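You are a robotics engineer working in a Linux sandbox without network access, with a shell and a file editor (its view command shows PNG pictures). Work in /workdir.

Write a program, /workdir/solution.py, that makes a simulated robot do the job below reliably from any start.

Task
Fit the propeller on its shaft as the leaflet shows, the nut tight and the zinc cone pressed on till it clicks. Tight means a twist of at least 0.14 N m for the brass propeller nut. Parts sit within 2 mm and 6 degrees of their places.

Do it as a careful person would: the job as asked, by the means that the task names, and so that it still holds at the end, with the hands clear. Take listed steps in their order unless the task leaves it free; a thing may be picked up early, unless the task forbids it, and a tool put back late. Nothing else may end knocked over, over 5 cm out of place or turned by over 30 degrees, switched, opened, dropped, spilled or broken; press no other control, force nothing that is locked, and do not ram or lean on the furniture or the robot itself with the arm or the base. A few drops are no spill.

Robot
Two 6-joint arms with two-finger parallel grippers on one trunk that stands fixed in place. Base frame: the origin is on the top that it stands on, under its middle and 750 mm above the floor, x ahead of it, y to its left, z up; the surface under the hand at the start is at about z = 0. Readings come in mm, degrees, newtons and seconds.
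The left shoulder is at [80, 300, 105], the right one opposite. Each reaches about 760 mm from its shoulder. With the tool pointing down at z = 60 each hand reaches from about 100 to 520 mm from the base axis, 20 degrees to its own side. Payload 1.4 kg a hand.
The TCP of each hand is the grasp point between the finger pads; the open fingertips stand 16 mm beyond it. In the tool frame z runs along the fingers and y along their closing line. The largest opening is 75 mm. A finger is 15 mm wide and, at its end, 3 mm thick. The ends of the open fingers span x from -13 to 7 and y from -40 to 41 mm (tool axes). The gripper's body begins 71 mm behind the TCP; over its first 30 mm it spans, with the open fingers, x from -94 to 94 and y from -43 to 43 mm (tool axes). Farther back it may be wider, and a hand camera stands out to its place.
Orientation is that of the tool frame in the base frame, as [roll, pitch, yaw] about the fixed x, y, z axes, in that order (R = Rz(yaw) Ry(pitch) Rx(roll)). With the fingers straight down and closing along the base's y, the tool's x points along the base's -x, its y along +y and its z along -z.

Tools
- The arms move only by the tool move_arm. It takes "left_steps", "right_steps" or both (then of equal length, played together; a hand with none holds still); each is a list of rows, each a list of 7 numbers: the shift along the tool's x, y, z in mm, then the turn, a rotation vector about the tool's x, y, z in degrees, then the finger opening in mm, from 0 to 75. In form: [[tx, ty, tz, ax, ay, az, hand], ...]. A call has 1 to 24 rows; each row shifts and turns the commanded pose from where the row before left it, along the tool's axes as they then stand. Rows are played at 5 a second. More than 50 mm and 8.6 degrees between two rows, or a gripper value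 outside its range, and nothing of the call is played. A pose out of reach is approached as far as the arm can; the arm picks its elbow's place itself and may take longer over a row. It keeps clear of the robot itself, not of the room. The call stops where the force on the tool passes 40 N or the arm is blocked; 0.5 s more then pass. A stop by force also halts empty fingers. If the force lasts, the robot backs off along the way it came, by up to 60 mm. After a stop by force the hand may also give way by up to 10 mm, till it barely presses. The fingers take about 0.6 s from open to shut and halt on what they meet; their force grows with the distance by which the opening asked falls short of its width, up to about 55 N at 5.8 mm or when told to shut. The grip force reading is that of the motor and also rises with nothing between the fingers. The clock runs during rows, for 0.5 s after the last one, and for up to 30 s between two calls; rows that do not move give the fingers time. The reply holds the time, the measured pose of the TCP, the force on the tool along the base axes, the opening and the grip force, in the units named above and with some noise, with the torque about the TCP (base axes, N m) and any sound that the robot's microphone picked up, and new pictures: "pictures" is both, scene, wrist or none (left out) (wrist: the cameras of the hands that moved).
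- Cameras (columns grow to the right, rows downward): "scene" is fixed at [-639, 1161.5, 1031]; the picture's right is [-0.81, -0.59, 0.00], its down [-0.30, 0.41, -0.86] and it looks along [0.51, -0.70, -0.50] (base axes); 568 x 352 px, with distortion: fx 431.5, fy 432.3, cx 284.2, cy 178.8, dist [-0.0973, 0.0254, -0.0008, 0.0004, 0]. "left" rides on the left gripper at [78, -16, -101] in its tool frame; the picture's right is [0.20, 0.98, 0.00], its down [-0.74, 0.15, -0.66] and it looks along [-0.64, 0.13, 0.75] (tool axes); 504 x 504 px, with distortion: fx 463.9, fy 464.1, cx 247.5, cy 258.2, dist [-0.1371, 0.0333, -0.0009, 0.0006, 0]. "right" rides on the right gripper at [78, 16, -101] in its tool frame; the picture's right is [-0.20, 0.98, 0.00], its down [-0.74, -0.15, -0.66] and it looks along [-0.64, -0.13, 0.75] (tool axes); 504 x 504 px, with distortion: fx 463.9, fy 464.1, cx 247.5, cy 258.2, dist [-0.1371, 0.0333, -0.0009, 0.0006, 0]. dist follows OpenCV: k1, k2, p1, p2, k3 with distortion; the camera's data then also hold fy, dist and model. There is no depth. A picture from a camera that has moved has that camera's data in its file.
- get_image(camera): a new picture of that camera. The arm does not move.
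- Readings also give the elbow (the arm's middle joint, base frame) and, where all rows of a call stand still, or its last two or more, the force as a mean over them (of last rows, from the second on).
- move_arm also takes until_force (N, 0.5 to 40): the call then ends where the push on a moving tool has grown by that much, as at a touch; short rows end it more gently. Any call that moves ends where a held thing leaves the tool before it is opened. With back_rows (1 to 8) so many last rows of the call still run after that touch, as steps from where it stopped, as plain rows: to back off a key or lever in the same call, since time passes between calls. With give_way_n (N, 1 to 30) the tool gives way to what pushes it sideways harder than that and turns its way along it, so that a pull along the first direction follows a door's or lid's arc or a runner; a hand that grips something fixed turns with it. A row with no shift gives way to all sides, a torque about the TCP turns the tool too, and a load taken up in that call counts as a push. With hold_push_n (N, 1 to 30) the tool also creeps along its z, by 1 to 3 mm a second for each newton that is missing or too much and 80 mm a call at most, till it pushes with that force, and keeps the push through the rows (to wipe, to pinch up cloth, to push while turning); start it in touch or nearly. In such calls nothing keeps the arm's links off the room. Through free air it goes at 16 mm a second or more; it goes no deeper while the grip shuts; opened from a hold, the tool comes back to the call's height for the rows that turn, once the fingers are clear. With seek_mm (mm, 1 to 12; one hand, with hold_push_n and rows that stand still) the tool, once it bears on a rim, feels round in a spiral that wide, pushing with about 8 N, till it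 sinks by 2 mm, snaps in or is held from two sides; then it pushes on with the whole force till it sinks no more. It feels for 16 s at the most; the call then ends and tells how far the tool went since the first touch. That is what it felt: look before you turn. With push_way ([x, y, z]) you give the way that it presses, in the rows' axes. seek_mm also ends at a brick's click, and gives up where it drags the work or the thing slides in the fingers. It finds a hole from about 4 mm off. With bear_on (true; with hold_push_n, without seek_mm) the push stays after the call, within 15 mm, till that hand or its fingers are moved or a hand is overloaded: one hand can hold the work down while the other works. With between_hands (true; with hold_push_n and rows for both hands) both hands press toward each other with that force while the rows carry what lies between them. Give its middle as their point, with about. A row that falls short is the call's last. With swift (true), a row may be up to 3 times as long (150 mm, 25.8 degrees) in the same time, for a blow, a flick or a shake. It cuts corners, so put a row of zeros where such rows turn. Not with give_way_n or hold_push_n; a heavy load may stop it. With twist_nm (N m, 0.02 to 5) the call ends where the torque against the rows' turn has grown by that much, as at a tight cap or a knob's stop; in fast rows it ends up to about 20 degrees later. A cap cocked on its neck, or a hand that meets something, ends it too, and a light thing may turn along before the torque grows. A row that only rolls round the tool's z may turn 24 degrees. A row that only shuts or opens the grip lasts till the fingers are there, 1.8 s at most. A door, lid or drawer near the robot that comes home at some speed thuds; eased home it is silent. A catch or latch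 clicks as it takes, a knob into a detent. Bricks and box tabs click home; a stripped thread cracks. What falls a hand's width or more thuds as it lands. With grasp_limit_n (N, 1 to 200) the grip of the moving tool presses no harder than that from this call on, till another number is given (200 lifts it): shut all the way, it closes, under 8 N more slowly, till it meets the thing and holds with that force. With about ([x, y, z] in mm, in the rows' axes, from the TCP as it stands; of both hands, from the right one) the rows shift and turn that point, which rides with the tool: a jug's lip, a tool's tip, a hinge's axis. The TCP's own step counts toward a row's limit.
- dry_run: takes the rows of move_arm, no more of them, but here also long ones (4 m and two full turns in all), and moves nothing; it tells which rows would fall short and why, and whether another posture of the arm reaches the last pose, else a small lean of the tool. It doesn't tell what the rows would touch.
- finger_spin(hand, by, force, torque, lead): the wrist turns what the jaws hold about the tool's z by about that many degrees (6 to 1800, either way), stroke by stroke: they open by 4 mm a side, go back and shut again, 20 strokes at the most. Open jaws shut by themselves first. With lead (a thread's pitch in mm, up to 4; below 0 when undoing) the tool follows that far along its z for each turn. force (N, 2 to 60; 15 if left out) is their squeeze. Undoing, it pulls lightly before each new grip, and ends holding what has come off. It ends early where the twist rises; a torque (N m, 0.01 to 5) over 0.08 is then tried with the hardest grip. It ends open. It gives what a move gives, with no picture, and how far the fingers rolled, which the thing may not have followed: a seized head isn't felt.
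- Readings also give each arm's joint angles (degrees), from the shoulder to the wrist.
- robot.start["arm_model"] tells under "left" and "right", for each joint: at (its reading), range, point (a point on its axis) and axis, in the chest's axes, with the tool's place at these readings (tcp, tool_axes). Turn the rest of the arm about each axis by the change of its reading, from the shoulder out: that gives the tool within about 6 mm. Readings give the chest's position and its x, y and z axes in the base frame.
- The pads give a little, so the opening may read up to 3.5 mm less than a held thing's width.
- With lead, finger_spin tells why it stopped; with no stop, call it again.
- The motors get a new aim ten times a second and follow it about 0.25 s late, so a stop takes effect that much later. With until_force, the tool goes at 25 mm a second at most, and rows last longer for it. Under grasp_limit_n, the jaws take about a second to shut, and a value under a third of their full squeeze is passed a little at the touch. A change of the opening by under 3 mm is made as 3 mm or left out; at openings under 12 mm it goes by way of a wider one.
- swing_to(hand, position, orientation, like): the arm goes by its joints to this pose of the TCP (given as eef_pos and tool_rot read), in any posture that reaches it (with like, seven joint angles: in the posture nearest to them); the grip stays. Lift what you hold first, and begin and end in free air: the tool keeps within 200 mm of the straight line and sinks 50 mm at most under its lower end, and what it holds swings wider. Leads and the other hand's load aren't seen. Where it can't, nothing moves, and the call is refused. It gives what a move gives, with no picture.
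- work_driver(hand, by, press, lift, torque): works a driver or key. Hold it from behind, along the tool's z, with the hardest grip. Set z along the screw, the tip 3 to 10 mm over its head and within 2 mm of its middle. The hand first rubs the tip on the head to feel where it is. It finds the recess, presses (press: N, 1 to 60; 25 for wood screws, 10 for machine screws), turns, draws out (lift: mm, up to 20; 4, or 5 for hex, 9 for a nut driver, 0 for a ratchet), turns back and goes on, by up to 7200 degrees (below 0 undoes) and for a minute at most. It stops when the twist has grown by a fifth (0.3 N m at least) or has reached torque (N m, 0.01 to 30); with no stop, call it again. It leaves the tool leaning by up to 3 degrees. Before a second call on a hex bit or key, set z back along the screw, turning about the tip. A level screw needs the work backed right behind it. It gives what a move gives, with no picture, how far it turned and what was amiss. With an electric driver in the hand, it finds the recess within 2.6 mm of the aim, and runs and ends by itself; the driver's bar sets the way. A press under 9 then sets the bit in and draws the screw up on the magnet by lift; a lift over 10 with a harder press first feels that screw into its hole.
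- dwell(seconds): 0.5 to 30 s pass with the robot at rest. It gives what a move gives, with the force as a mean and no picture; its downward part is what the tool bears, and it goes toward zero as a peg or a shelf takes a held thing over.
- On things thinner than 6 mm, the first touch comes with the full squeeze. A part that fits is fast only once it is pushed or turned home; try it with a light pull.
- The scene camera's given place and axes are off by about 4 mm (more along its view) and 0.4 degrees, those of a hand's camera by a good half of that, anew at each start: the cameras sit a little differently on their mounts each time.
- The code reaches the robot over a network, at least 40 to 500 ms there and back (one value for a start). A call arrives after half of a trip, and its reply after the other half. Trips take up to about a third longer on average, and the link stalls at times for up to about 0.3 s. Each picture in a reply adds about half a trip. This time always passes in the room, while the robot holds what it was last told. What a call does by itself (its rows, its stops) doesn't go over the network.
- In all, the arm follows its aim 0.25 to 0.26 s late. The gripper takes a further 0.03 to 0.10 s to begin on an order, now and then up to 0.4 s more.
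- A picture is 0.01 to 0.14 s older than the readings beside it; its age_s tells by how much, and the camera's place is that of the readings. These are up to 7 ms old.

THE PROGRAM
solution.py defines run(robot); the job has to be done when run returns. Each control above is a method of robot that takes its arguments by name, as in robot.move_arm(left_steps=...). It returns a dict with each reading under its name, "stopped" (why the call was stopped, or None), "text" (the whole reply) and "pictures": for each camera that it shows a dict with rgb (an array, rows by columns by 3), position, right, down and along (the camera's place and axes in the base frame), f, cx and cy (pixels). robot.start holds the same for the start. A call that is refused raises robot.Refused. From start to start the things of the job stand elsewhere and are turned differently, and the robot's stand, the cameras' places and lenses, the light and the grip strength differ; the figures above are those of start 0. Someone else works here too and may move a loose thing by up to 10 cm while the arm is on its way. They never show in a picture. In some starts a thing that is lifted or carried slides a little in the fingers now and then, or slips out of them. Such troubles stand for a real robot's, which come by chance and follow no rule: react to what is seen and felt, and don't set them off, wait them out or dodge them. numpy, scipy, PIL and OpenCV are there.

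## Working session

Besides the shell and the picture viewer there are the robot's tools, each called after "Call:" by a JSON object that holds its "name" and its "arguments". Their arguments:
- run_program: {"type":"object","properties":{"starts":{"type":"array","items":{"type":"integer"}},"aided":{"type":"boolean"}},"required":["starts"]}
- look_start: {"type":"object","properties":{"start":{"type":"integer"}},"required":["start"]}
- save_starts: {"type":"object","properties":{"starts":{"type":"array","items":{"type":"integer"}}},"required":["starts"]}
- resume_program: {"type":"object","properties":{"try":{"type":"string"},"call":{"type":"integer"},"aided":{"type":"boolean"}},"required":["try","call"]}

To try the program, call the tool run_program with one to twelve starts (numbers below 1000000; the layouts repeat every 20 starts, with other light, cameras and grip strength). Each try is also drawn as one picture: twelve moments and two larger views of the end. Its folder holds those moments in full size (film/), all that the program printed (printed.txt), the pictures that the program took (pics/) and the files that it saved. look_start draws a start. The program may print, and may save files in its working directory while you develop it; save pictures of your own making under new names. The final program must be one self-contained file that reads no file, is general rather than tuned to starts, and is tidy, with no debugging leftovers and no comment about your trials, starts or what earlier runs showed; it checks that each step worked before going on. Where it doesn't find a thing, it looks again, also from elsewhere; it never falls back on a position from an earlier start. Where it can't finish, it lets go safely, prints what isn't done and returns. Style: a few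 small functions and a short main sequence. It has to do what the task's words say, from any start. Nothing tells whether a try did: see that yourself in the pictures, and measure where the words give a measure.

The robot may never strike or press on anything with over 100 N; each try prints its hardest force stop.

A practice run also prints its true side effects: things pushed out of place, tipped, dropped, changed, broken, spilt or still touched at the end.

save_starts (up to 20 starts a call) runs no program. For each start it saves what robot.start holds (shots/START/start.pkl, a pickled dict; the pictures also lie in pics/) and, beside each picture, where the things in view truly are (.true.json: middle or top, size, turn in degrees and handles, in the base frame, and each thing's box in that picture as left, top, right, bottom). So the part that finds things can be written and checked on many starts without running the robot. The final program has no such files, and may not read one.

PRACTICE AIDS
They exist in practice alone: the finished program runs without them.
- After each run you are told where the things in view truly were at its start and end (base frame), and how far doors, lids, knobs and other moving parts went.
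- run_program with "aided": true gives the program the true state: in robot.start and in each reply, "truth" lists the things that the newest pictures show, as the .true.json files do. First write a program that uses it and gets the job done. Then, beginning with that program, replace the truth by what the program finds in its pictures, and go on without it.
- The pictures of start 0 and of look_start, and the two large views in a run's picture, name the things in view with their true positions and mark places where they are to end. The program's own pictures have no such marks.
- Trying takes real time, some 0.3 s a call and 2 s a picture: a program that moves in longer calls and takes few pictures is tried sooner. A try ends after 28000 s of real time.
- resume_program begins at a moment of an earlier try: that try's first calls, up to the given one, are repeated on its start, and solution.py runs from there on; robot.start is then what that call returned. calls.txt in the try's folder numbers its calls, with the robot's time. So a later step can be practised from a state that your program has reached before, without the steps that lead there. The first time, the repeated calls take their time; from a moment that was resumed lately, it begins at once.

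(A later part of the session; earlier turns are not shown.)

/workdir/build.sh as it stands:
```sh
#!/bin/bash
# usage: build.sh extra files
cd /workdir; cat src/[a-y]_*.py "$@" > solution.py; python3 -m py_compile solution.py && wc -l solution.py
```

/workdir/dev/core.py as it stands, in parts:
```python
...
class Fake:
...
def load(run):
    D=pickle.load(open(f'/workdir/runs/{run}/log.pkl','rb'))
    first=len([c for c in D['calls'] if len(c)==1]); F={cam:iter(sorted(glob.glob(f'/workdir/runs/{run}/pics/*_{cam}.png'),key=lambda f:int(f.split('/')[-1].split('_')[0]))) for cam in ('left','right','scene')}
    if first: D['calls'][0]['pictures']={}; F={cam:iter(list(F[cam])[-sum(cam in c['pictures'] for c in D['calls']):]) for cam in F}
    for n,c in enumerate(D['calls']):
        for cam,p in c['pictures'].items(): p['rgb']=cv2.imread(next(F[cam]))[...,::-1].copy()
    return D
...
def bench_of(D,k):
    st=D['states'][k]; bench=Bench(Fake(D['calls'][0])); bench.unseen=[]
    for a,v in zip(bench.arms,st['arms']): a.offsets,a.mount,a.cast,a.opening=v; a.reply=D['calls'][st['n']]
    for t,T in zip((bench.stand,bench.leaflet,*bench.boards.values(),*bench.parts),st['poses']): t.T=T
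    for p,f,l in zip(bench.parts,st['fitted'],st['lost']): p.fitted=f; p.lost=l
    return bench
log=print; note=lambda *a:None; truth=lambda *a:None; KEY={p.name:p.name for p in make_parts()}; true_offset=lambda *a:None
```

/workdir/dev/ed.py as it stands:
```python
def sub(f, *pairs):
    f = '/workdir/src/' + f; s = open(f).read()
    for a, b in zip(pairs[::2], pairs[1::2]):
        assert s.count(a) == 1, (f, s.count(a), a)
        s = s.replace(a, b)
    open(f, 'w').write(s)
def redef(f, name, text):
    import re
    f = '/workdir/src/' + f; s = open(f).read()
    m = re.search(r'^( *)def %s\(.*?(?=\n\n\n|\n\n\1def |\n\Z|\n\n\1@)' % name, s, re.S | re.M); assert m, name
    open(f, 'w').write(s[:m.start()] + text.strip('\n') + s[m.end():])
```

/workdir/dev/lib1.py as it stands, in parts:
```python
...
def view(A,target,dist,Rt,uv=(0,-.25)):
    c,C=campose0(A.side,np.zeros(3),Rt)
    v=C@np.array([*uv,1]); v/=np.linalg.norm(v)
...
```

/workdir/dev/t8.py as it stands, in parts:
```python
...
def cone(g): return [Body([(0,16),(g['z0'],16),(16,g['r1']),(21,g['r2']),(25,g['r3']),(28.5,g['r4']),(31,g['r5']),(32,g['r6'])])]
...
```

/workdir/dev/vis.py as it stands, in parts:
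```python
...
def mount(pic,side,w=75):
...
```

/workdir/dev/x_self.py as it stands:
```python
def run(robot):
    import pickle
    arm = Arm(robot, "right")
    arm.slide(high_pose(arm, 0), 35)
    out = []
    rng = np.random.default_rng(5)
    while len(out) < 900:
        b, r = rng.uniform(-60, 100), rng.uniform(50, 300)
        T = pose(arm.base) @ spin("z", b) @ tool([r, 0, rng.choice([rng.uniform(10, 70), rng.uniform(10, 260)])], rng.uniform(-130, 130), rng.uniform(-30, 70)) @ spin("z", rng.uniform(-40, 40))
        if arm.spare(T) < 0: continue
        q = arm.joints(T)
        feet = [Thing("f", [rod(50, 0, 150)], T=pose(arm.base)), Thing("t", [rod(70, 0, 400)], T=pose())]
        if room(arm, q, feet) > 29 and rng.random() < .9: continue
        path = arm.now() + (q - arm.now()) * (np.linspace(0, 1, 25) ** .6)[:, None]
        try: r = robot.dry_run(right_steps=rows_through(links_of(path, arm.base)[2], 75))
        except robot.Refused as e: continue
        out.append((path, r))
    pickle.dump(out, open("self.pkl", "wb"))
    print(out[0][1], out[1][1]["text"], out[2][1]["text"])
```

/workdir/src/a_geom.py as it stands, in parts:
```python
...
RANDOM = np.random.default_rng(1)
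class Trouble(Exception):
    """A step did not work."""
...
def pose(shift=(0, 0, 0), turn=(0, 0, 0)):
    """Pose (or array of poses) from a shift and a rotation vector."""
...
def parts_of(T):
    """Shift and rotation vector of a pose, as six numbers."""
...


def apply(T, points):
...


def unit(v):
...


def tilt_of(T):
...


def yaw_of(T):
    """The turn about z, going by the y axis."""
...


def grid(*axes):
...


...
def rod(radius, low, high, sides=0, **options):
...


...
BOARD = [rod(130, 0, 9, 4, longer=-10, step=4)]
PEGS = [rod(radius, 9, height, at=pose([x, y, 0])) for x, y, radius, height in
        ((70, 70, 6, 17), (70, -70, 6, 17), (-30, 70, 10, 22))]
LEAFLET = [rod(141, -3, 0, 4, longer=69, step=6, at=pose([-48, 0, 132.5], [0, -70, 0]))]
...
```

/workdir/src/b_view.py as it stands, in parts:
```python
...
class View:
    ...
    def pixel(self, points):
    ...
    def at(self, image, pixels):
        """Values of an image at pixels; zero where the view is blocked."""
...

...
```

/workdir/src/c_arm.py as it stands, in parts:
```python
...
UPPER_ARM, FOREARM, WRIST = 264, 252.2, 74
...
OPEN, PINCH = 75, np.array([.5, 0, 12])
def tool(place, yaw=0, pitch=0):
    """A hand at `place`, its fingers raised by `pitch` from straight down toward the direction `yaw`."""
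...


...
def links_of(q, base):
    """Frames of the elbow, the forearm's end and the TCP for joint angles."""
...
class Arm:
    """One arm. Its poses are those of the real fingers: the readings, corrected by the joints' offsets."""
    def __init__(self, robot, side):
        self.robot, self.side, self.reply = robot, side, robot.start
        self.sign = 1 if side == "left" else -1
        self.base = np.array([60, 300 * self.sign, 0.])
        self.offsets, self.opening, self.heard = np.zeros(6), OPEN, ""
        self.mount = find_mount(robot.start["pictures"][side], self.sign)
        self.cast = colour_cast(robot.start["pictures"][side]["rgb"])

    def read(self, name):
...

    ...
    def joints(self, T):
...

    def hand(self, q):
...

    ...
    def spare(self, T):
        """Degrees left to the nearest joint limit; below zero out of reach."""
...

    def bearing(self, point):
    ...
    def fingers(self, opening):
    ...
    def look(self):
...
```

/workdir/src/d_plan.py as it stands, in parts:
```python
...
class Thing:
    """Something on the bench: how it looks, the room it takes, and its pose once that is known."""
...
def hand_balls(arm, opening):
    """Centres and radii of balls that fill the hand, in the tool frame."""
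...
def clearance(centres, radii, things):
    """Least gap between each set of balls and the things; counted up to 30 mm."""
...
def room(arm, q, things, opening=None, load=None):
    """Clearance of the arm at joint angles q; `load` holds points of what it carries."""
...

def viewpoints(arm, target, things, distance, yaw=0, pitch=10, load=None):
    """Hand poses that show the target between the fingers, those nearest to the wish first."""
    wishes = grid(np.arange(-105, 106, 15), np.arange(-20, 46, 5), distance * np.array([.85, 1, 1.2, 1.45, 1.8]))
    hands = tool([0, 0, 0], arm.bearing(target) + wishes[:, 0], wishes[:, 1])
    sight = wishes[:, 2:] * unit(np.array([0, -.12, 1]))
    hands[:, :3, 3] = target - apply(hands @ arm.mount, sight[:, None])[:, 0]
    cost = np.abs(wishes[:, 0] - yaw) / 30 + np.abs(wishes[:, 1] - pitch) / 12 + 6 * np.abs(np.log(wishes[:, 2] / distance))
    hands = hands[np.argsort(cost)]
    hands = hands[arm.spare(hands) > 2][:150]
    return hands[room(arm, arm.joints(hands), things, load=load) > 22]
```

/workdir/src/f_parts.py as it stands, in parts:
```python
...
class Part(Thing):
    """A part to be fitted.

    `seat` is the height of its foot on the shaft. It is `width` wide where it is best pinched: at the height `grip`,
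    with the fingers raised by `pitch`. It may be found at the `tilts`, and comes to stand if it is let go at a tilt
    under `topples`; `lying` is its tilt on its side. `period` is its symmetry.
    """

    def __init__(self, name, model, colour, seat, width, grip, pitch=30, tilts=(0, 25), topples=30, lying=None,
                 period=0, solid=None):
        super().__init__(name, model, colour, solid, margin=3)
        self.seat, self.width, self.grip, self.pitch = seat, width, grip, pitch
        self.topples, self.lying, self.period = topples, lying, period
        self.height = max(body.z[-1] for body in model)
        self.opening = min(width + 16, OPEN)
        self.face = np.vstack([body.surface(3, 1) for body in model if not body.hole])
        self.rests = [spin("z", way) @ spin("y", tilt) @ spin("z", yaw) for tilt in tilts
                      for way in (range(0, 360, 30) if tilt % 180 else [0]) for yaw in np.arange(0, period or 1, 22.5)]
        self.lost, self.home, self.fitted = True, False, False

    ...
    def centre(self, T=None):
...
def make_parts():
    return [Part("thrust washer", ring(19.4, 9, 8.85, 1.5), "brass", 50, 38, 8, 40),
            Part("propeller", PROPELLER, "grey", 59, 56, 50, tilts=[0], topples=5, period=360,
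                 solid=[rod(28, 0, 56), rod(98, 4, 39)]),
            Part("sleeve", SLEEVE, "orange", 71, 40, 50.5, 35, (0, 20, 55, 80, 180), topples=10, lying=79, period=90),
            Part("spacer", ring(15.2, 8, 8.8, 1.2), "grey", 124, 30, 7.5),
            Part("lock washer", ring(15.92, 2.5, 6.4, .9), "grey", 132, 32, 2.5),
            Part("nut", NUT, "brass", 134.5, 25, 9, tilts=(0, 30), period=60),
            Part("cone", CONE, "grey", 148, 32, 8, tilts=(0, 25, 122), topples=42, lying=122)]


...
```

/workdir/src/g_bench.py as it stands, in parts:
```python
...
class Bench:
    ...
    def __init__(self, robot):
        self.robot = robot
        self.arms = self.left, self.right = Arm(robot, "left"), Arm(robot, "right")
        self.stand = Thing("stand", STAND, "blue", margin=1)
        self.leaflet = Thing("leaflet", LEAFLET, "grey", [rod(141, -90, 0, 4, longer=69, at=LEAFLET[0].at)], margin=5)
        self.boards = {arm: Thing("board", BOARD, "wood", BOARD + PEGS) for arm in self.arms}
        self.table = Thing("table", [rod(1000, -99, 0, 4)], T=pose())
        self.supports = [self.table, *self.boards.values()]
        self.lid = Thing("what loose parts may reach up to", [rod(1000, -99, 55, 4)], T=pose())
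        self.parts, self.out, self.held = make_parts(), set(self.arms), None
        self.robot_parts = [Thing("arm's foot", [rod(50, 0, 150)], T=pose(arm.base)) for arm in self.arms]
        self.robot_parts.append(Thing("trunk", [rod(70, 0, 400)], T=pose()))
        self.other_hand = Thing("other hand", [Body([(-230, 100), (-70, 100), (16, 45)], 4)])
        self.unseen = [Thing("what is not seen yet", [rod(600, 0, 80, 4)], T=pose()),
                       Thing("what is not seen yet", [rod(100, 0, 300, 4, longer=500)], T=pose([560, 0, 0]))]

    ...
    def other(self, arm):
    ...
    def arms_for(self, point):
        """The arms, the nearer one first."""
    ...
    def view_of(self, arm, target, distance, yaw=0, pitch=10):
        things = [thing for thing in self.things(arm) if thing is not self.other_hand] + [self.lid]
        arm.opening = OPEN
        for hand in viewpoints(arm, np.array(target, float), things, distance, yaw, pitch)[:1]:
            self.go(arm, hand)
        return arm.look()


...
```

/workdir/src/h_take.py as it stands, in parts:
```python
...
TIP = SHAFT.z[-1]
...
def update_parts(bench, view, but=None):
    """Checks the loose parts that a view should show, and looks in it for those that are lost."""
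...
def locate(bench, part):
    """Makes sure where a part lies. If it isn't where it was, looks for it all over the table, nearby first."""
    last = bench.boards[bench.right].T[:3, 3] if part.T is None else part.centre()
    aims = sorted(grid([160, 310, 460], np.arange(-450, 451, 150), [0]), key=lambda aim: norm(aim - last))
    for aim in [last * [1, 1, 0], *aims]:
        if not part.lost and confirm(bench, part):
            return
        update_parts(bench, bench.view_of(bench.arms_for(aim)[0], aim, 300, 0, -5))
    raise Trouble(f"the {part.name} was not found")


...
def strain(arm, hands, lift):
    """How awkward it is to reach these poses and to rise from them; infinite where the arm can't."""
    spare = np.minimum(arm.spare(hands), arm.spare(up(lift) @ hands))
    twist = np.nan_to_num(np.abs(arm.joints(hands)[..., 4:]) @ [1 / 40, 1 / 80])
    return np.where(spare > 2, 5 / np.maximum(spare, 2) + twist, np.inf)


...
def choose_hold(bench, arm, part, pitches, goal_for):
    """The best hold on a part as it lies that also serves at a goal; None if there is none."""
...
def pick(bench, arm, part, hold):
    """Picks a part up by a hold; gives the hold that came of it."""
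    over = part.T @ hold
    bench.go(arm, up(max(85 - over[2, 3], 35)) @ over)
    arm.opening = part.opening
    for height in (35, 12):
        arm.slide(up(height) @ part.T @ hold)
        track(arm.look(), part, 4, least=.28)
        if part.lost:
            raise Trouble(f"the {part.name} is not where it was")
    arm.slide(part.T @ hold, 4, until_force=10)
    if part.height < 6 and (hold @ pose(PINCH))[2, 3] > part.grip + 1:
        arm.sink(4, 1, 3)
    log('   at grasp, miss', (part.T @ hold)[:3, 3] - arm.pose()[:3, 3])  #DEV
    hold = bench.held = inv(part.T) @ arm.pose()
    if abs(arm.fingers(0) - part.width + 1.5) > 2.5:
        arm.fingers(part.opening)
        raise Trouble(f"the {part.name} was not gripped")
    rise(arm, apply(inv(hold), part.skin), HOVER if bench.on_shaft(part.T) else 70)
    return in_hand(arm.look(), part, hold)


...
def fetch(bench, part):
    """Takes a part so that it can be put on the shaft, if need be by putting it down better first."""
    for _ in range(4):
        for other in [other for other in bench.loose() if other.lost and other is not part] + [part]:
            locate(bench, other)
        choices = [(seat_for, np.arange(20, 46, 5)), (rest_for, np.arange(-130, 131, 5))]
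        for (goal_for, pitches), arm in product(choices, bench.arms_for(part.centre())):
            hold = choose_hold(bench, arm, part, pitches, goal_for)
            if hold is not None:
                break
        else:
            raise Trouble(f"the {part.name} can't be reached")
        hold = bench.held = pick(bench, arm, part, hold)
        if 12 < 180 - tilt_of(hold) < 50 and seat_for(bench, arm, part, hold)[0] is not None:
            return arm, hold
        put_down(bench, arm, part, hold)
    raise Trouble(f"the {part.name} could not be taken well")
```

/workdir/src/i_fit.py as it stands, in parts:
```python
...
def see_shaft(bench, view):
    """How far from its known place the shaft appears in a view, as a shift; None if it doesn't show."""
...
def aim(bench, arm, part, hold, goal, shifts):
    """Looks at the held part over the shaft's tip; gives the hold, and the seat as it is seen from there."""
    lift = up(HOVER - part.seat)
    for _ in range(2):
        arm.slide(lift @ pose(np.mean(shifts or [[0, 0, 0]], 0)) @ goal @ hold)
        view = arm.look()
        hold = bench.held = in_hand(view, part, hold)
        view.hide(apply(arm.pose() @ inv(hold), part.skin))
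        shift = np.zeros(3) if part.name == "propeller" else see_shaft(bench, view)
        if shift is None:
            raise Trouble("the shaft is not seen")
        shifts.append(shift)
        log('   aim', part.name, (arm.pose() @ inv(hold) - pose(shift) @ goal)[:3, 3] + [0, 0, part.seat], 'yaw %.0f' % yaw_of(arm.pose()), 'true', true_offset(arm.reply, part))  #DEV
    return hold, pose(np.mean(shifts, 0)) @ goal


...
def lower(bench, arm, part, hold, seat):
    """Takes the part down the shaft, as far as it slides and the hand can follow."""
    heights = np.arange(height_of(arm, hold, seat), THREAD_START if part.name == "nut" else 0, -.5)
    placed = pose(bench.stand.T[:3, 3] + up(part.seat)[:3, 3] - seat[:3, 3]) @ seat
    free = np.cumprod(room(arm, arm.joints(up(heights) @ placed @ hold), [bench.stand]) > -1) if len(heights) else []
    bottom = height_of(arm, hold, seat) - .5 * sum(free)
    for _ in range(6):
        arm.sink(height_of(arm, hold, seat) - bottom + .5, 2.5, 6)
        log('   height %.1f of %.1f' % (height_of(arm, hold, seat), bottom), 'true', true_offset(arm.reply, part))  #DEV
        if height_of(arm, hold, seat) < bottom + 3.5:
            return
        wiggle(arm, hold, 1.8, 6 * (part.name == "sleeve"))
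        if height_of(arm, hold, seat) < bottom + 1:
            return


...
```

```bash
cd /workdir && cat > /tmp/t.py <<'E'
exec(open('/workdir/dev/core.py').read())
arm=Arm(Fake(17),'right')
ok,B=pickle.load(open('/tmp/self.pkl','rb'))
cs,rs=hand_balls(arm,75)
n=len(cs); sizes=[n-55-9-2-1-18-5,55,9,2,1,18,5]; names='fingers plate body wrist wrist2 camera bracket'.split(); e=np.r_[0,np.cumsum(sizes)]
def gaps(Q):
    W=apply(arm.hand(Q),cs); el=links_of(Q,arm.base)[0]
    L=apply(inv(el),W); P=W-arm.base
    G=dict(upper=norm(L-np.clip(L*[0,0,1],-UPPER_ARM,0),axis=-1)-rs, shoulder=norm(L+[0,0,UPPER_ARM],axis=-1)-rs, foot=norm(P-np.clip(P*[0,0,1],-50,60),axis=-1)-rs,trunk=np.hypot(W[...,0],W[...,1])-rs)
    return {(a,nm):g[:,e[i]:e[i+1]].min(1) for a,g in G.items() for i,nm in enumerate(names)}
gb,go=gaps(B),gaps(ok)
left=np.ones(len(B),bool)
for k in gb:
    lo=np.percentile(go[k],[0,.3,1]); print(k,lo,'explained',(gb[k]<lo[0]+2).sum(),(gb[k]<lo[1]+2).sum(),(gb[k]<lo[2]+2).sum()); left&=gb[k]>=lo[1]+2
print(left.sum(),len(B))
E
python3 /tmp/t.py
```

```text
('upper', 'fingers') [42.9  46.94 50.05] explained 101 163 184
('upper', 'plate') [35.64 43.54 49.39] explained 21 66 133
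('upper', 'body') [42.75 53.53 61.81] explained 6 30 81
('upper', 'wrist') [47.89 85.21 96.64] explained 0 15 61
('upper', 'wrist2') [35.38 80.07 95.51] explained 0 3 24
('upper', 'camera') [10.56 17.09 21.31] explained 25 92 143
('upper', 'bracket') [43.2  49.73 52.88] explained 17 112 151
('shoulder', 'fingers') [42.9  47.06 50.21] explained 99 166 183
('shoulder', 'plate') [35.66 44.25 50.77] explained 18 65 115
('shoulder', 'body') [42.75 54.09 62.65] explained 5 27 71
('shoulder', 'wrist') [47.89 85.21 96.91] explained 0 15 53
('shoulder', 'wrist2') [35.38 80.32 97.05] explained 0 3 21
('shoulder', 'camera') [17.26 32.49 41.07] explained 2 40 65
('shoulder', 'bracket') [45.86 58.01 68.26] explained 0 18 55
('foot', 'fingers') [45.82 68.56 75.4 ] explained 2 61 155
('foot', 'plate') [50.   76.09 85.  ] explained 2 28 65
('foot', 'body') [ 60.51  87.88 100.71] explained 0 12 50
('foot', 'wrist') [ 92.55 124.14 137.94] explained 0 12 51
('foot', 'wrist2') [ 82.49 126.06 141.86] explained 0 3 20
('foot', 'camera') [38.87 63.6  72.32] explained 0 15 38
('foot', 'bracket') [ 64.61  89.43 101.8 ] explained 0 4 33
('trunk', 'fingers') [ 1.82 34.51 55.39] explained 3 33 59
('trunk', 'plate') [-6.03 19.6  40.17] explained 2 37 51
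('trunk', 'body') [-15.56  25.55  47.55] explained 2 33 53
('trunk', 'wrist') [ 6.67 44.65 68.25] explained 4 28 50
('trunk', 'wrist2') [-10.59  27.36  50.21] explained 5 25 44
('trunk', 'camera') [-6.1  15.49 42.71] explained 1 10 16
('trunk', 'bracket') [ 5.23 38.44 63.47] explained 2 11 23
114 501
```

View /workdir/runs/024_start17/pics/000_scene.png

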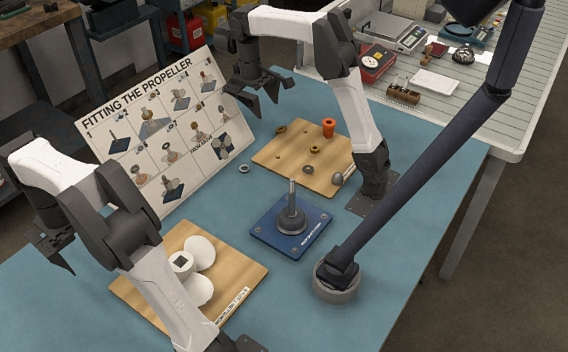

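```bash
cd /workdir && cat > /tmp/t.py <<'E'
exec(open('/workdir/dev/core.py').read())
import re
arm=Arm(Fake(17),'right')
out=pickle.load(open('runs/024_start17/self.pkl','rb'))
cs,rs=hand_balls(arm,75)
rows=[]
for path,r in out:
    m=re.search(r'\(row (\d+): ([^;]*); short by ([\d.]+) mm',r['text'])
    if not m: continue
    q=path[int(m[1])]; H=arm.hand(q); W=apply(H,cs); P=W-arm.base
    g=clearance(W[None],rs,[Thing('f',[rod(66,0,150)],T=pose(arm.base))])[0]
    L=apply(inv(links_of(q,arm.base)[0]),W); u=(norm(L-np.clip(L*[0,0,1],-UPPER_ARM,0),axis=-1)-rs)
    if g>0: rows.append((g,q.round(),H[:3,3].round(),round(180-tilt_of(H)),round(yaw_of(H)),apply(H,[arm.mount[:3,3]])[0].round(),round(u.min()),u.argmin(),m[3]))
print(len(rows),len(cs))
for r in sorted(rows,key=lambda r:-r[0])[:40]: print(round(r[0]),*r[1:])
E
python3 /tmp/t.py
```

```text
212 266
30 [ 57. -18. 145.  55.  -8.  83.] [  85. -134.   28.] 9 -26 [ 32. -87. 143.] 80 201 4.0
30 [92.  0. 98. 70. -4.  5.] [ 36. -28. 152.] 12 88 [  24. -129.  239.] 113 243 7.0
30 [ 88.  23. 100.  73.  12. -56.] [144. -26.  57.] 20 144 [180. -55. 183.] 179 257 13.0
30 [ 79.   1. 124.  53. -10. 103.] [ 44. -11.  55.] 10 -24 [ -8.  29. 172.] 175 176 10.0
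30 [ 85.  10. 112.  76.  34.  87.] [133. -78.  63.] 38 -2 [  8. -43.  96.] 156 226 5.0
30 [ 91. -11. 129.  42.  18.  48.] [ 74. -34.  67.] 27 40 [ -27. -102.  123.] 171 226 4.0
30 [103.  -9. 128.  58.  18. -74.] [101. -63.  86.] 18 177 [ 151. -100.  205.] 150 215 12.0
30 [ 90. -12. 140.  42.  15.  60.] [ 62. -84.  18.] 18 28 [ -42. -125.   92.] 127 226 6.0
30 [ 87.  18.  99.  72.   3. -35.] [108. -31.  70.] 10 122 [135. -92. 186.] 129 255 5.0
30 [ 97.  11. 125.  78.  25. 108.] [  68. -133.   24.] 41 -10 [-52. -80.  54.] 115 119 8.0
30 [ 78.  12. 115.  69.  -5.  52.] [ 53. -81.  46.] 17 26 [-14. -73. 163.] 150 226 5.0
30 [ 77.  -6. 129.  75.   3. -11.] [ 104. -192.   76.] 18 88 [  88. -239.  200.] 24 255 6.0
30 [ 82.  16. 117.  70.   3.   5.] [  90. -127.   37.] 24 79 [  57. -157.  164.] 63 243 5.0
30 [114. -19. 115.  56.  39.  37.] [ 33. -35. 181.] 47 62 [ -44. -145.  189.] 150 243 6.0
30 [103.  -2. 125.  70.  20. -55.] [ 111. -110.   84.] 24 160 [ 137. -137.  213.] 119 230 12.0
30 [  1. -15. 132.  74.  -8.  -6.] [ 162. -280.   79.] 15 5 [ 101. -288.  198.] 12 243 7.0
30 [ 95.  13. 105.  72.  13. -52.] [109. -39.  83.] 16 148 [144. -78. 206.] 161 255 16.0
30 [ 84. -19. 152.   6.   1. -19.] [106. -26.  26.] 41 98 [ 103. -159.   48.] 105 259 7.0
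30 [ 92. -18. 140.  29.  13.  14.] [ 75. -46.  49.] 32 73 [  21. -162.   93.] 90 243 12.0
30 [ 71.  26. 102.  69. -17.  33.] [ 80. -28.  38.] 24 34 [ 46. -41. 167.] 163 245 9.0
30 [103.  -8. 112.  75.  -2. -54.] [ 44. -85. 127.] 2 158 [ 118. -133.  228.] 143 255 12.0
30 [103. -12. 124.  49.  26.  26.] [ 56. -44. 100.] 32 69 [ -14. -150.  144.] 114 243 12.0
30 [ 89.   4. 119.  54.  -6. -74.] [ 90. -29.  43.] 7 163 [176. -72. 137.] 186 230 11.0
30 [ 79. -27. 158.  -4. -18. -30.] [ 87. -10.  52.] 55 111 [ 122. -139.   41.] 125 259 14.0
30 [ 93. -16. 146.  17.  28.  28.] [104. -37.  30.] 42 54 [  13. -133.   51.] 125 247 6.0
30 [ 77.  12. 108.  62.  -6.  36.] [ 80. -26.  61.] 6 40 [ 17. -66. 173.] 171 245 7.0
30 [ 86.  -2. 134.  61.  37. 101.] [ 134. -114.   23.] 39 -12 [ 10. -68.  50.] 122 216 4.0
30 [ 70. -20. 156.  -6. -34. -24.] [87. -7. 45.] 58 111 [ 119. -137.   29.] 130 259 15.0
30 [ 88.  11. 116.  65.   9.  -6.] [ 98. -96.  44.] 16 96 [  72. -156.  162.] 76 249 12.0
30 [ 89.   3. 128.  47.  55.  76.] [172. -52.  45.] 55 7 [ 38. -53.  35.] 175 226 9.0
30 [ 90. -20. 146.  17.   7. -15.] [ 90. -33.  44.] 37 98 [  84. -163.   76.] 94 257 14.0
30 [ 92.  17. 100.  74.  21. -38.] [137. -33.  96.] 24 134 [138. -85. 219.] 134 255 7.0
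30 [ 92.   0.  95.  76.  -8. -18.] [ 41. -38. 167.] 12 111 [  71. -136.  253.] 106 255 7.0
30 [101.   5. 120.  68.  38.  78.] [ 83. -72.  54.] 40 20 [-47. -91.  82.] 149 226 9.0
30 [ 99.  -6. 128.  52.  27.  46.] [ 71. -75.  50.] 28 48 [ -31. -142.  105.] 135 244 9.0
30 [ 97.   5. 130.  57.  23. -67.] [141. -89.  40.] 26 166 [ 167. -109.  171.] 143 225 5.0
30 [  85.   -4.  120.   70.  -21. -100.] [ 64. -68.  76.] 22 -176 [181. -73. 142.] 153 205 8.0
30 [ 87.   5. 119.  52.  -7. -79.] [103. -13.  39.] 8 166 [191. -56. 130.] 202 242 3.0
30 [ 98.   4. 133.  50.  24. -45.] [ 130. -100.   27.] 26 147 [ 138. -155.  150.] 115 257 9.0
30 [ 63.  -8. 161. -27. -39.   8.] [92.  1. 24.] 63 92 [  74. -132.   15.] 134 242 4.0
```

```bash
cd /workdir && for r in 023_start3 023_start17; do grep -B3 "aim sleeve" runs/$r/log.txt | grep -o "^  #[0-9]*" | tr '\n' ' '; done; echo; grep -h -B1 "aim sleeve" runs/02[1-3]*/log.txt | grep shaft | sed 's/  */ /g' | tr '\n' ';'; n=$(grep -B3 "aim sleeve" runs/023_start3/log.txt | grep -o "^  #[0-9]*" | tr -d ' #' | tr '\n' ','); m=$(grep -B3 "aim propeller" runs/023_start3/log.txt | grep -o "^  #[0-9]*" | tr -d ' #' | tail -1);  python3 dev/see.py 023_start3 $n$m 500
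```

```text
  #163   #165   #123   #125 
 shaft [-1.3 -1.7 -1.1] score 0.52; shaft [-1.4 -1.8 -0.7] score 0.56; shaft [-0.3 -1.6 -0.5] score 0.61; shaft [ 1.6 -2. -0.5] score 0.57; shaft [-0.6 0.6 0.6] score 0.50; shaft [-1.2 0.9 0.6] score 0.49; shaft [-0.1 -1.1 -0.1] score 0.46; shaft [-0.4 -1.5 -0.3] score 0.45; shaft [-1.2 -0.9 -0.5] score 0.59; shaft [-0.8 -1.1 -0.3] score 0.64; shaft [-1. -1.6 -0.8] score 0.39; shaft [-2.1 -1.1 -0.4] score 0.60; shaft [-0.8 0.6 0.5] score 0.46; shaft [-1.5 1.6 0.3] score 0.50; shaft [ 1.6 -2.1 -0.7] score 0.68; shaft [-0.7 -1.4 -0.1] score 0.68; shaft [-0.4 -1. 0.2] score 0.58; shaft [-0.3 -0.9 0. ] score 0.59; shaft [-0.2 -1.9 0.6] score 0.56; shaft [-1. -2. 0.8] score 0.59; shaft [-0.4 -1.9 -0.4] score 0.55; shaft [-1.2 -0.6 -1.2] score 0.49;
```

View /workdir/pics/m.png

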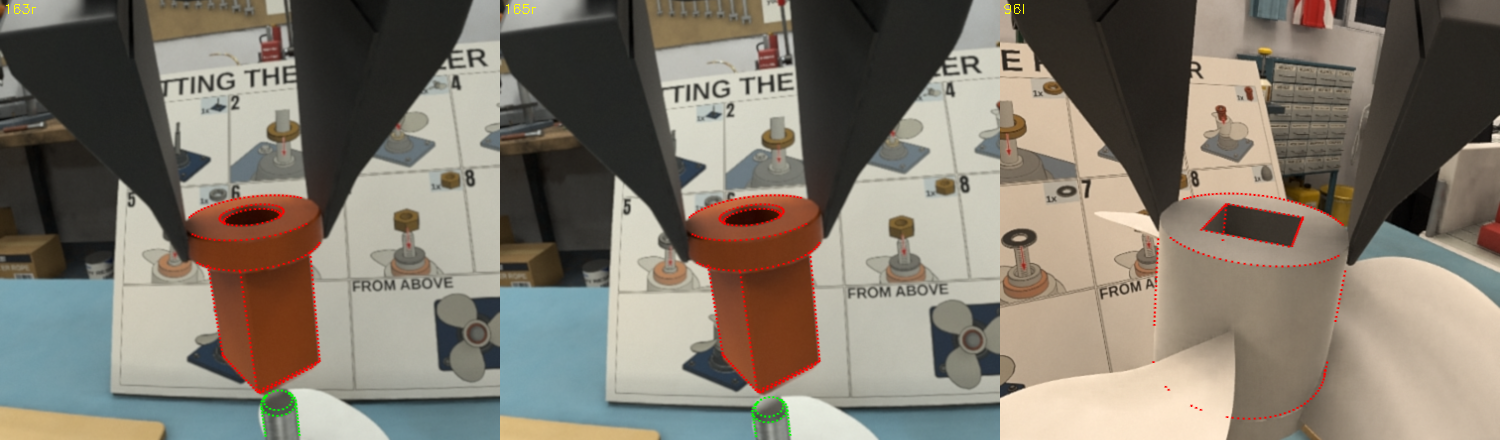

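```bash
cd /workdir && cat dev/ed.py && python3 - <<'E'
exec(open('/workdir/dev/ed.py').read())
sub('a_geom','''PEGS = [rod(radius, 9, height, at=pose([x, y, 0])) for x, y, radius, height in
        ((70, 70, 6, 17), (70, -70, 6, 17), (-30, 70, 10, 22))]''',
'''PEGS = {"left": [rod(7, 9, 21, at=pose([10, 0, 0]))],
        "right": [rod(6, 9, 17, at=pose([70, 70, 0])), rod(6, 9, 17, at=pose([70, -70, 0])), rod(10, 9, 22, at=pose([-30, 70, 0]))]}''')
sub('g_bench','BOARD + PEGS)','BOARD + PEGS[arm.side])','[rod(50, 0, 150)]','[rod(62, 0, 150)]',
'''        things = [thing for thing in self.things(arm) if thing is not self.other_hand] + [self.lid]
        arm.opening = OPEN
        for hand in viewpoints(arm, np.array(target, float), things, distance, yaw, pitch)[:1]:
            self.go(arm, hand)
        return arm.look()
''','''        """A picture of a place, taken by this arm or, if it can't get a view, by the other."""
        for arm in arm, self.other(arm):
            things = [thing for thing in self.things(arm) if thing is not self.other_hand] + [self.lid]
            arm.opening = OPEN
            for hand in viewpoints(arm, np.array(target, float), things, distance, yaw, pitch)[:1]:
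                self.go(arm, hand)
                return arm.look()
        return arm.look()
''')
redef('d_plan','viewpoints','''def viewpoints(arm, target, things, distance, yaw, pitch):
    """Hand poses that show the target, those nearest to the wish first."""
    sights = unit(np.array([[0, -.12, 1], [0, -.36, 1], [.3, -.32, 1], [-.3, -.32, 1]]))
    yaws, pitches, scale, sight = grid(np.arange(-135, 136, 15), np.arange(-30, 46, 5), [.85, 1, 1.2, 1.45, 1.8], range(4)).T
    hands = tool([0, 0, 0], arm.bearing(target) + yaws, pitches)
    hands[:, :3, 3] = target - apply(hands @ arm.mount, (distance * scale[:, None] * sights[sight.astype(int)])[:, None])[:, 0]
    cost = np.abs(yaws - yaw) / 30 + np.abs(pitches - pitch) / 12 + 6 * np.abs(np.log(scale)) + 2 * (sight > 0)
    hands = hands[np.argsort(cost)]
    hands = hands[arm.spare(hands) > 2][:300]
    return hands[room(arm, arm.joints(hands), things) > 20]
''')
sub('c_arm','self.offsets, self.opening, self.heard = np.zeros(6), OPEN, ""','self.offsets, self.opening, self.heard, self.failed = np.zeros(6), OPEN, "", []')
sub('h_take','''    twist = np.nan_to_num(np.abs(arm.joints(hands)[..., 4:]) @ [1 / 40, 1 / 80])
    return np.where(spare > 2, 5 / np.maximum(spare, 2) + twist, np.inf)''',
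'''    q = np.nan_to_num(arm.joints(hands))
    failures = sum(4 * np.exp(-(norm(q - failed, axis=-1) / 25) ** 2) for failed in arm.failed)
    return np.where(spare > 2, 5 / np.maximum(spare, 2) + np.abs(q[..., 4:]) @ [1 / 40, 1 / 80] + failures, np.inf)''',
'''        arm.fingers(part.opening)
        raise Trouble(f"the {part.name} was not gripped")''','''        arm.fingers(part.opening)
        arm.failed.append(arm.joints(part.T @ planned))
        raise Trouble(f"the {part.name} was not gripped")''',
'''    hold = bench.held = inv(part.T) @ arm.pose()
    if abs(''','''    planned, hold = hold, inv(part.T) @ arm.pose()
    bench.held = hold
    if abs(''',
'np.arange(20, 46, 5)), (rest_for','np.arange(20, part.steepest + 1, 5)), (rest_for',
'180 - tilt_of(hold) < 50 and','180 - tilt_of(hold) < part.steepest + 7 and',
'''        update_parts(bench, bench.view_of(bench.arms_for(aim)[0], aim, 300, 0, -5))''',
'''        aim = aim + RANDOM.uniform(-20, 20, 3) * [1, 1, 0]
        update_parts(bench, bench.view_of(bench.arms_for(aim)[0], aim, 300, RANDOM.uniform(-30, 30), -5))''')
sub('f_parts','''    with the fingers raised by `pitch`. It may be found at the `tilts`, and comes to stand if it is let go at a tilt
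    under `topples`; `lying` is its tilt on its side. `period` is its symmetry.''',
'''    with the fingers raised by `pitch`, or by `steepest` at most. It may be found at the `tilts`, and comes to stand if
    it is let go at a tilt under `topples`; `lying` is its tilt on its side. `period` is its symmetry.''',
'''pitch=30, tilts=(0, 25), topples=30, lying=None,
                 period=0, solid=None):''','''pitch=30, steepest=45, tilts=(0, 25), topples=30,
                 lying=None, period=0, solid=None):''',
'self.seat, self.width, self.grip, self.pitch = seat, width, grip, pitch','self.seat, self.width, self.grip, self.pitch, self.steepest = seat, width, grip, pitch, steepest',
'50.5, 35, (0, 20, 55, 80, 180), topples=10','50.5, 35, 65, (0, 20, 55, 80, 180), topples=6')
sub('i_fit','''        shift = np.zeros(3) if part.name == "propeller" else see_shaft(bench, view)
        if shift is None:
            raise Trouble("the shaft is not seen")
        shifts.append(shift)
''','''        shows = view.at(view.free, view.pixel(apply(bench.stand.T, [[0, 0, TIP - 6]])))[0]
        shift = see_shaft(bench, view) if shows else None
        shifts += [] if shift is None else [shift]
''','(arm.pose() @ inv(hold) - pose(shift) @ goal)','(arm.pose() @ inv(hold) - pose(np.mean(shifts or [[0, 0, 0]], 0)) @ goal)',
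'return hold, pose(np.mean(shifts, 0)) @ goal','return hold, pose(np.mean(shifts or [[0, 0, 0]], 0)) @ goal',
'< bottom + 3.5','< bottom + 5')
E
cat > /tmp/t.py <<'E'
exec(open('/workdir/dev/core.py').read())
D=load('023_start17'); bench=bench_of(D,6); cone=bench.parts[6]
arm=bench.right
things=[t for t in bench.things(arm) if t is not bench.other_hand]+[bench.lid]
for target in [(140,-268,24),(151,-266,24),(130,-330,10),(110,-380,10),(160,-300,10),(120,-200,10),(300,-300,10),(520,-300,10),(500,-520,10)]:
    t=time.time(); v=viewpoints(arm,np.array(target,float),things,240,0,0); print(target,len(v),[ (parts_of(h)[:3].round(),round(yaw_of(h)),round(180-tilt_of(h)), round(norm((h@arm.mount)[:3,3]-target))) for h in v[:1]],'%.2f'%(time.time()-t))
cone.T=pose([151,-266,9])
for g,p in [(seat_for, np.arange(20, 46, 5)), (rest_for, np.arange(-130, 131, 5))]:
    choose_hold(bench,arm,cone,p,g)
for run in '023_start6','023_start3','021_start14','022_start10':
    D=load(run); bench=bench_of(D,2); s=bench.parts[2]; print(run,s.centre(),tilt_of(s.T))
    for arm in bench.arms: choose_hold(bench,arm,s,np.arange(20,66,5),seat_for)
E
python3 /tmp/t.py
```

```text
def sub(f, *pairs):
    f = '/workdir/src/' + f; s = open(f).read()
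    for a, b in zip(pairs[::2], pairs[1::2]):
        assert s.count(a) == 1, (f, s.count(a), a)
        s = s.replace(a, b)
    open(f, 'w').write(s)
def redef(f, name, text):
    import re
    f = '/workdir/src/' + f; s = open(f).read()
    m = re.search(r'^( *)def %s\(.*?(?=\n\n\n|\n\n\1def |\n\Z|\n\n\1@)' % name, s, re.S | re.M); assert m, name
    open(f, 'w').write(s[:m.start()] + text.strip('\n') + s[m.end():])
(140, -268, 24) 0 [] 0.02
(151, -266, 24) 4 [(array([ 138., -263.,   94.]), 20, 15, 204)] 0.02
(130, -330, 10) 0 [] 0.01
(110, -380, 10) 0 [] 0.02
(160, -300, 10) 0 [] 0.02
(120, -200, 10) 1 [(array([ 101., -227.,  112.]), 74, 10, 240)] 0.03
(300, -300, 10) 84 [(array([ 252., -289.,  105.]), 0, 0, 240)] 0.02
(520, -300, 10) 9 [(array([ 382., -276.,  172.]), 0, 10, 348)] 0.02
(500, -520, 10) 46 [(array([ 448., -481.,   95.]), -27, 10, 240)] 0.03
   plan cone seat_for 0 cost inf 
   plan cone rest_for 77 cost 3.8 ('pitch 10', array([0., 0., 0.]), array([ -2.94, -18.23, 144.91,  59.76,  -7.68,  28.54]))
023_start6 [401.9   10.85  13.01] 79.8321393768916
   plan sleeve seat_for 0 cost inf 
   plan sleeve seat_for 0 cost inf 
023_start3 [ 488.72 -250.34   17.1 ] 79.17801701134059
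   plan sleeve seat_for 0 cost inf 
   plan sleeve seat_for 0 cost inf 
021_start14 [ 501.98 -408.7    13.72] 78.6154414162265
   plan sleeve seat_for 0 cost inf 
   plan sleeve seat_for 0 cost inf 
022_start10 [ 454.2  -237.63   24.07] 56.9762897805832
   plan sleeve seat_for 0 cost inf 
   plan sleeve seat_for 0 cost inf Traceback (most recent call last):
  File "<stdin>", line 2, in <module>
  File "<string>", line 2, in sub
FileNotFoundError: [Errno 2] No such file or directory: '/workdir/src/a_geom'
```

```bash
cd /workdir && sed -i "s#f = '/workdir/src/' + f;#f = '/workdir/src/' + f.replace('.py', '') + '.py';#" dev/ed.py && grep -n "PEGS =" src/*.py && python3 - <<'E'
exec(open('/workdir/dev/ed.py').read())
sub('a_geom','''PEGS = [rod(radius, 9, height, at=pose([x, y, 0])) for x, y, radius, height in
        ((70, 70, 6, 17), (70, -70, 6, 17), (-30, 70, 10, 22))]''',
'''PEGS = {"left": [rod(7, 9, 21, at=pose([10, 0, 0]))],
        "right": [rod(6, 9, 17, at=pose([70, 70, 0])), rod(6, 9, 17, at=pose([70, -70, 0])), rod(10, 9, 22, at=pose([-30, 70, 0]))]}''')
sub('g_bench','BOARD + PEGS)','BOARD + PEGS[arm.side])','[rod(50, 0, 150)]','[rod(62, 0, 150)]',
'''        things = [thing for thing in self.things(arm) if thing is not self.other_hand] + [self.lid]
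        arm.opening = OPEN
        for hand in viewpoints(arm, np.array(target, float), things, distance, yaw, pitch)[:1]:
            self.go(arm, hand)
        return arm.look()
''','''        """A picture of a place, taken by this arm or, if it can't get a view, by the other."""
        for arm in arm, self.other(arm):
            things = [thing for thing in self.things(arm) if thing is not self.other_hand] + [self.lid]
            arm.opening = OPEN
            for hand in viewpoints(arm, np.array(target, float), things, distance, yaw, pitch)[:1]:
                self.go(arm, hand)
                return arm.look()
        return arm.look()
''')
redef('d_plan','viewpoints','''def viewpoints(arm, target, things, distance, yaw, pitch):
    """Hand poses that show the target, those nearest to the wish first."""
    sights = unit(np.array([[0, -.12, 1], [0, -.36, 1], [.3, -.32, 1], [-.3, -.32, 1]]))
    yaws, pitches, scale, sight = grid(np.arange(-135, 136, 15), np.arange(-30, 46, 5), [.85, 1, 1.2, 1.45, 1.8], range(4)).T
    hands = tool([0, 0, 0], arm.bearing(target) + yaws, pitches)
    hands[:, :3, 3] = target - apply(hands @ arm.mount, (distance * scale[:, None] * sights[sight.astype(int)])[:, None])[:, 0]
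    cost = np.abs(yaws - yaw) / 30 + np.abs(pitches - pitch) / 12 + 6 * np.abs(np.log(scale)) + 2 * (sight > 0)
    hands = hands[np.argsort(cost)]
    hands = hands[arm.spare(hands) > 2][:300]
    return hands[room(arm, arm.joints(hands), things) > 20]
''')
sub('c_arm','self.offsets, self.opening, self.heard = np.zeros(6), OPEN, ""','self.offsets, self.opening, self.heard, self.failed = np.zeros(6), OPEN, "", []')
sub('h_take','''    twist = np.nan_to_num(np.abs(arm.joints(hands)[..., 4:]) @ [1 / 40, 1 / 80])
    return np.where(spare > 2, 5 / np.maximum(spare, 2) + twist, np.inf)''',
'''    q = np.nan_to_num(arm.joints(hands))
    failures = sum(4 * np.exp(-(norm(q - failed, axis=-1) / 25) ** 2) for failed in arm.failed)
    return np.where(spare > 2, 5 / np.maximum(spare, 2) + np.abs(q[..., 4:]) @ [1 / 40, 1 / 80] + failures, np.inf)''',
'''        arm.fingers(part.opening)
        raise Trouble(f"the {part.name} was not gripped")''','''        arm.fingers(part.opening)
        arm.failed.append(arm.joints(part.T @ planned))
        raise Trouble(f"the {part.name} was not gripped")''',
'''    hold = bench.held = inv(part.T) @ arm.pose()
    if abs(''','''    planned, hold = hold, inv(part.T) @ arm.pose()
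    bench.held = hold
    if abs(''',
'np.arange(20, 46, 5)), (rest_for','np.arange(20, part.steepest + 1, 5)), (rest_for',
'180 - tilt_of(hold) < 50 and','180 - tilt_of(hold) < part.steepest + 7 and',
'''        update_parts(bench, bench.view_of(bench.arms_for(aim)[0], aim, 300, 0, -5))''',
'''        aim = aim + RANDOM.uniform(-20, 20, 3) * [1, 1, 0]
        update_parts(bench, bench.view_of(bench.arms_for(aim)[0], aim, 300, RANDOM.uniform(-30, 30), -5))''')
sub('f_parts','''    with the fingers raised by `pitch`. It may be found at the `tilts`, and comes to stand if it is let go at a tilt
    under `topples`; `lying` is its tilt on its side. `period` is its symmetry.''',
'''    with the fingers raised by `pitch`, or by `steepest` at most. It may be found at the `tilts`, and comes to stand if
    it is let go at a tilt under `topples`; `lying` is its tilt on its side. `period` is its symmetry.''',
'''pitch=30, tilts=(0, 25), topples=30, lying=None,
                 period=0, solid=None):''','''pitch=30, steepest=45, tilts=(0, 25), topples=30,
                 lying=None, period=0, solid=None):''',
'self.seat, self.width, self.grip, self.pitch = seat, width, grip, pitch','self.seat, self.width, self.grip, self.pitch, self.steepest = seat, width, grip, pitch, steepest',
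'50.5, 35, (0, 20, 55, 80, 180), topples=10','50.5, 35, 65, (0, 20, 55, 80, 180), topples=6')
sub('i_fit','''        shift = np.zeros(3) if part.name == "propeller" else see_shaft(bench, view)
        if shift is None:
            raise Trouble("the shaft is not seen")
        shifts.append(shift)
''','''        shows = view.at(view.free, view.pixel(apply(bench.stand.T, [[0, 0, TIP - 6]])))[0]
        shift = see_shaft(bench, view) if shows else None
        shifts += [] if shift is None else [shift]
''','(arm.pose() @ inv(hold) - pose(shift) @ goal)','(arm.pose() @ inv(hold) - pose(np.mean(shifts or [[0, 0, 0]], 0)) @ goal)',
'return hold, pose(np.mean(shifts, 0)) @ goal','return hold, pose(np.mean(shifts or [[0, 0, 0]], 0)) @ goal',
'< bottom + 3.5','< bottom + 5')
E
python3 /tmp/t.py
```

```text
src/a_geom.py:171:PEGS = [rod(radius, 9, height, at=pose([x, y, 0])) for x, y, radius, height in
(140, -268, 24) 44 [(array([ 106., -210.,  132.]), 37, 0, 240)] 0.11
(151, -266, 24) 52 [(array([ 111., -212.,  132.]), 35, 5, 240)] 0.06
(130, -330, 10) 50 [(array([ 172., -275.,  117.]), -23, 5, 240)] 0.06
(110, -380, 10) 70 [(array([ 171., -351.,  118.]), -58, 0, 240)] 0.06
(160, -300, 10) 61 [(array([ 168., -233.,  118.]), 0, 0, 240)] 0.06
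(120, -200, 10) 17 [(array([ 164., -248.,  118.]), 59, 0, 240)] 0.06
(300, -300, 10) 184 [(array([ 252., -289.,  105.]), 0, 0, 240)] 0.06
(520, -300, 10) 17 [(array([ 382., -276.,  172.]), 0, 10, 348)] 0.06
(500, -520, 10) 142 [(array([ 448., -481.,   95.]), -27, 10, 240)] 0.06
   plan cone seat_for 0 cost inf 
   plan cone rest_for 32 cost 4.5 ('pitch 25', array([0., 0., 0.]), array([-14.13,  -3.05, 140.94,  62.26, -14.09,  25.49]))
023_start6 [401.9   10.85  13.01] 79.8321393768916
   plan sleeve seat_for 0 cost inf 
   plan sleeve seat_for 0 cost inf 
023_start3 [ 488.72 -250.34   17.1 ] 79.17801701134059
   plan sleeve seat_for 0 cost inf 
   plan sleeve seat_for 0 cost inf 
021_start14 [ 501.98 -408.7    13.72] 78.6154414162265
   plan sleeve seat_for 0 cost inf 
   plan sleeve seat_for 0 cost inf 
022_start10 [ 454.2  -237.63   24.07] 56.9762897805832
   plan sleeve seat_for 0 cost inf 
   plan sleeve seat_for 0 cost inf 
```

```bash
cd /workdir && ./build.sh dev/rec.py
```

```text
1502 solution.py
```

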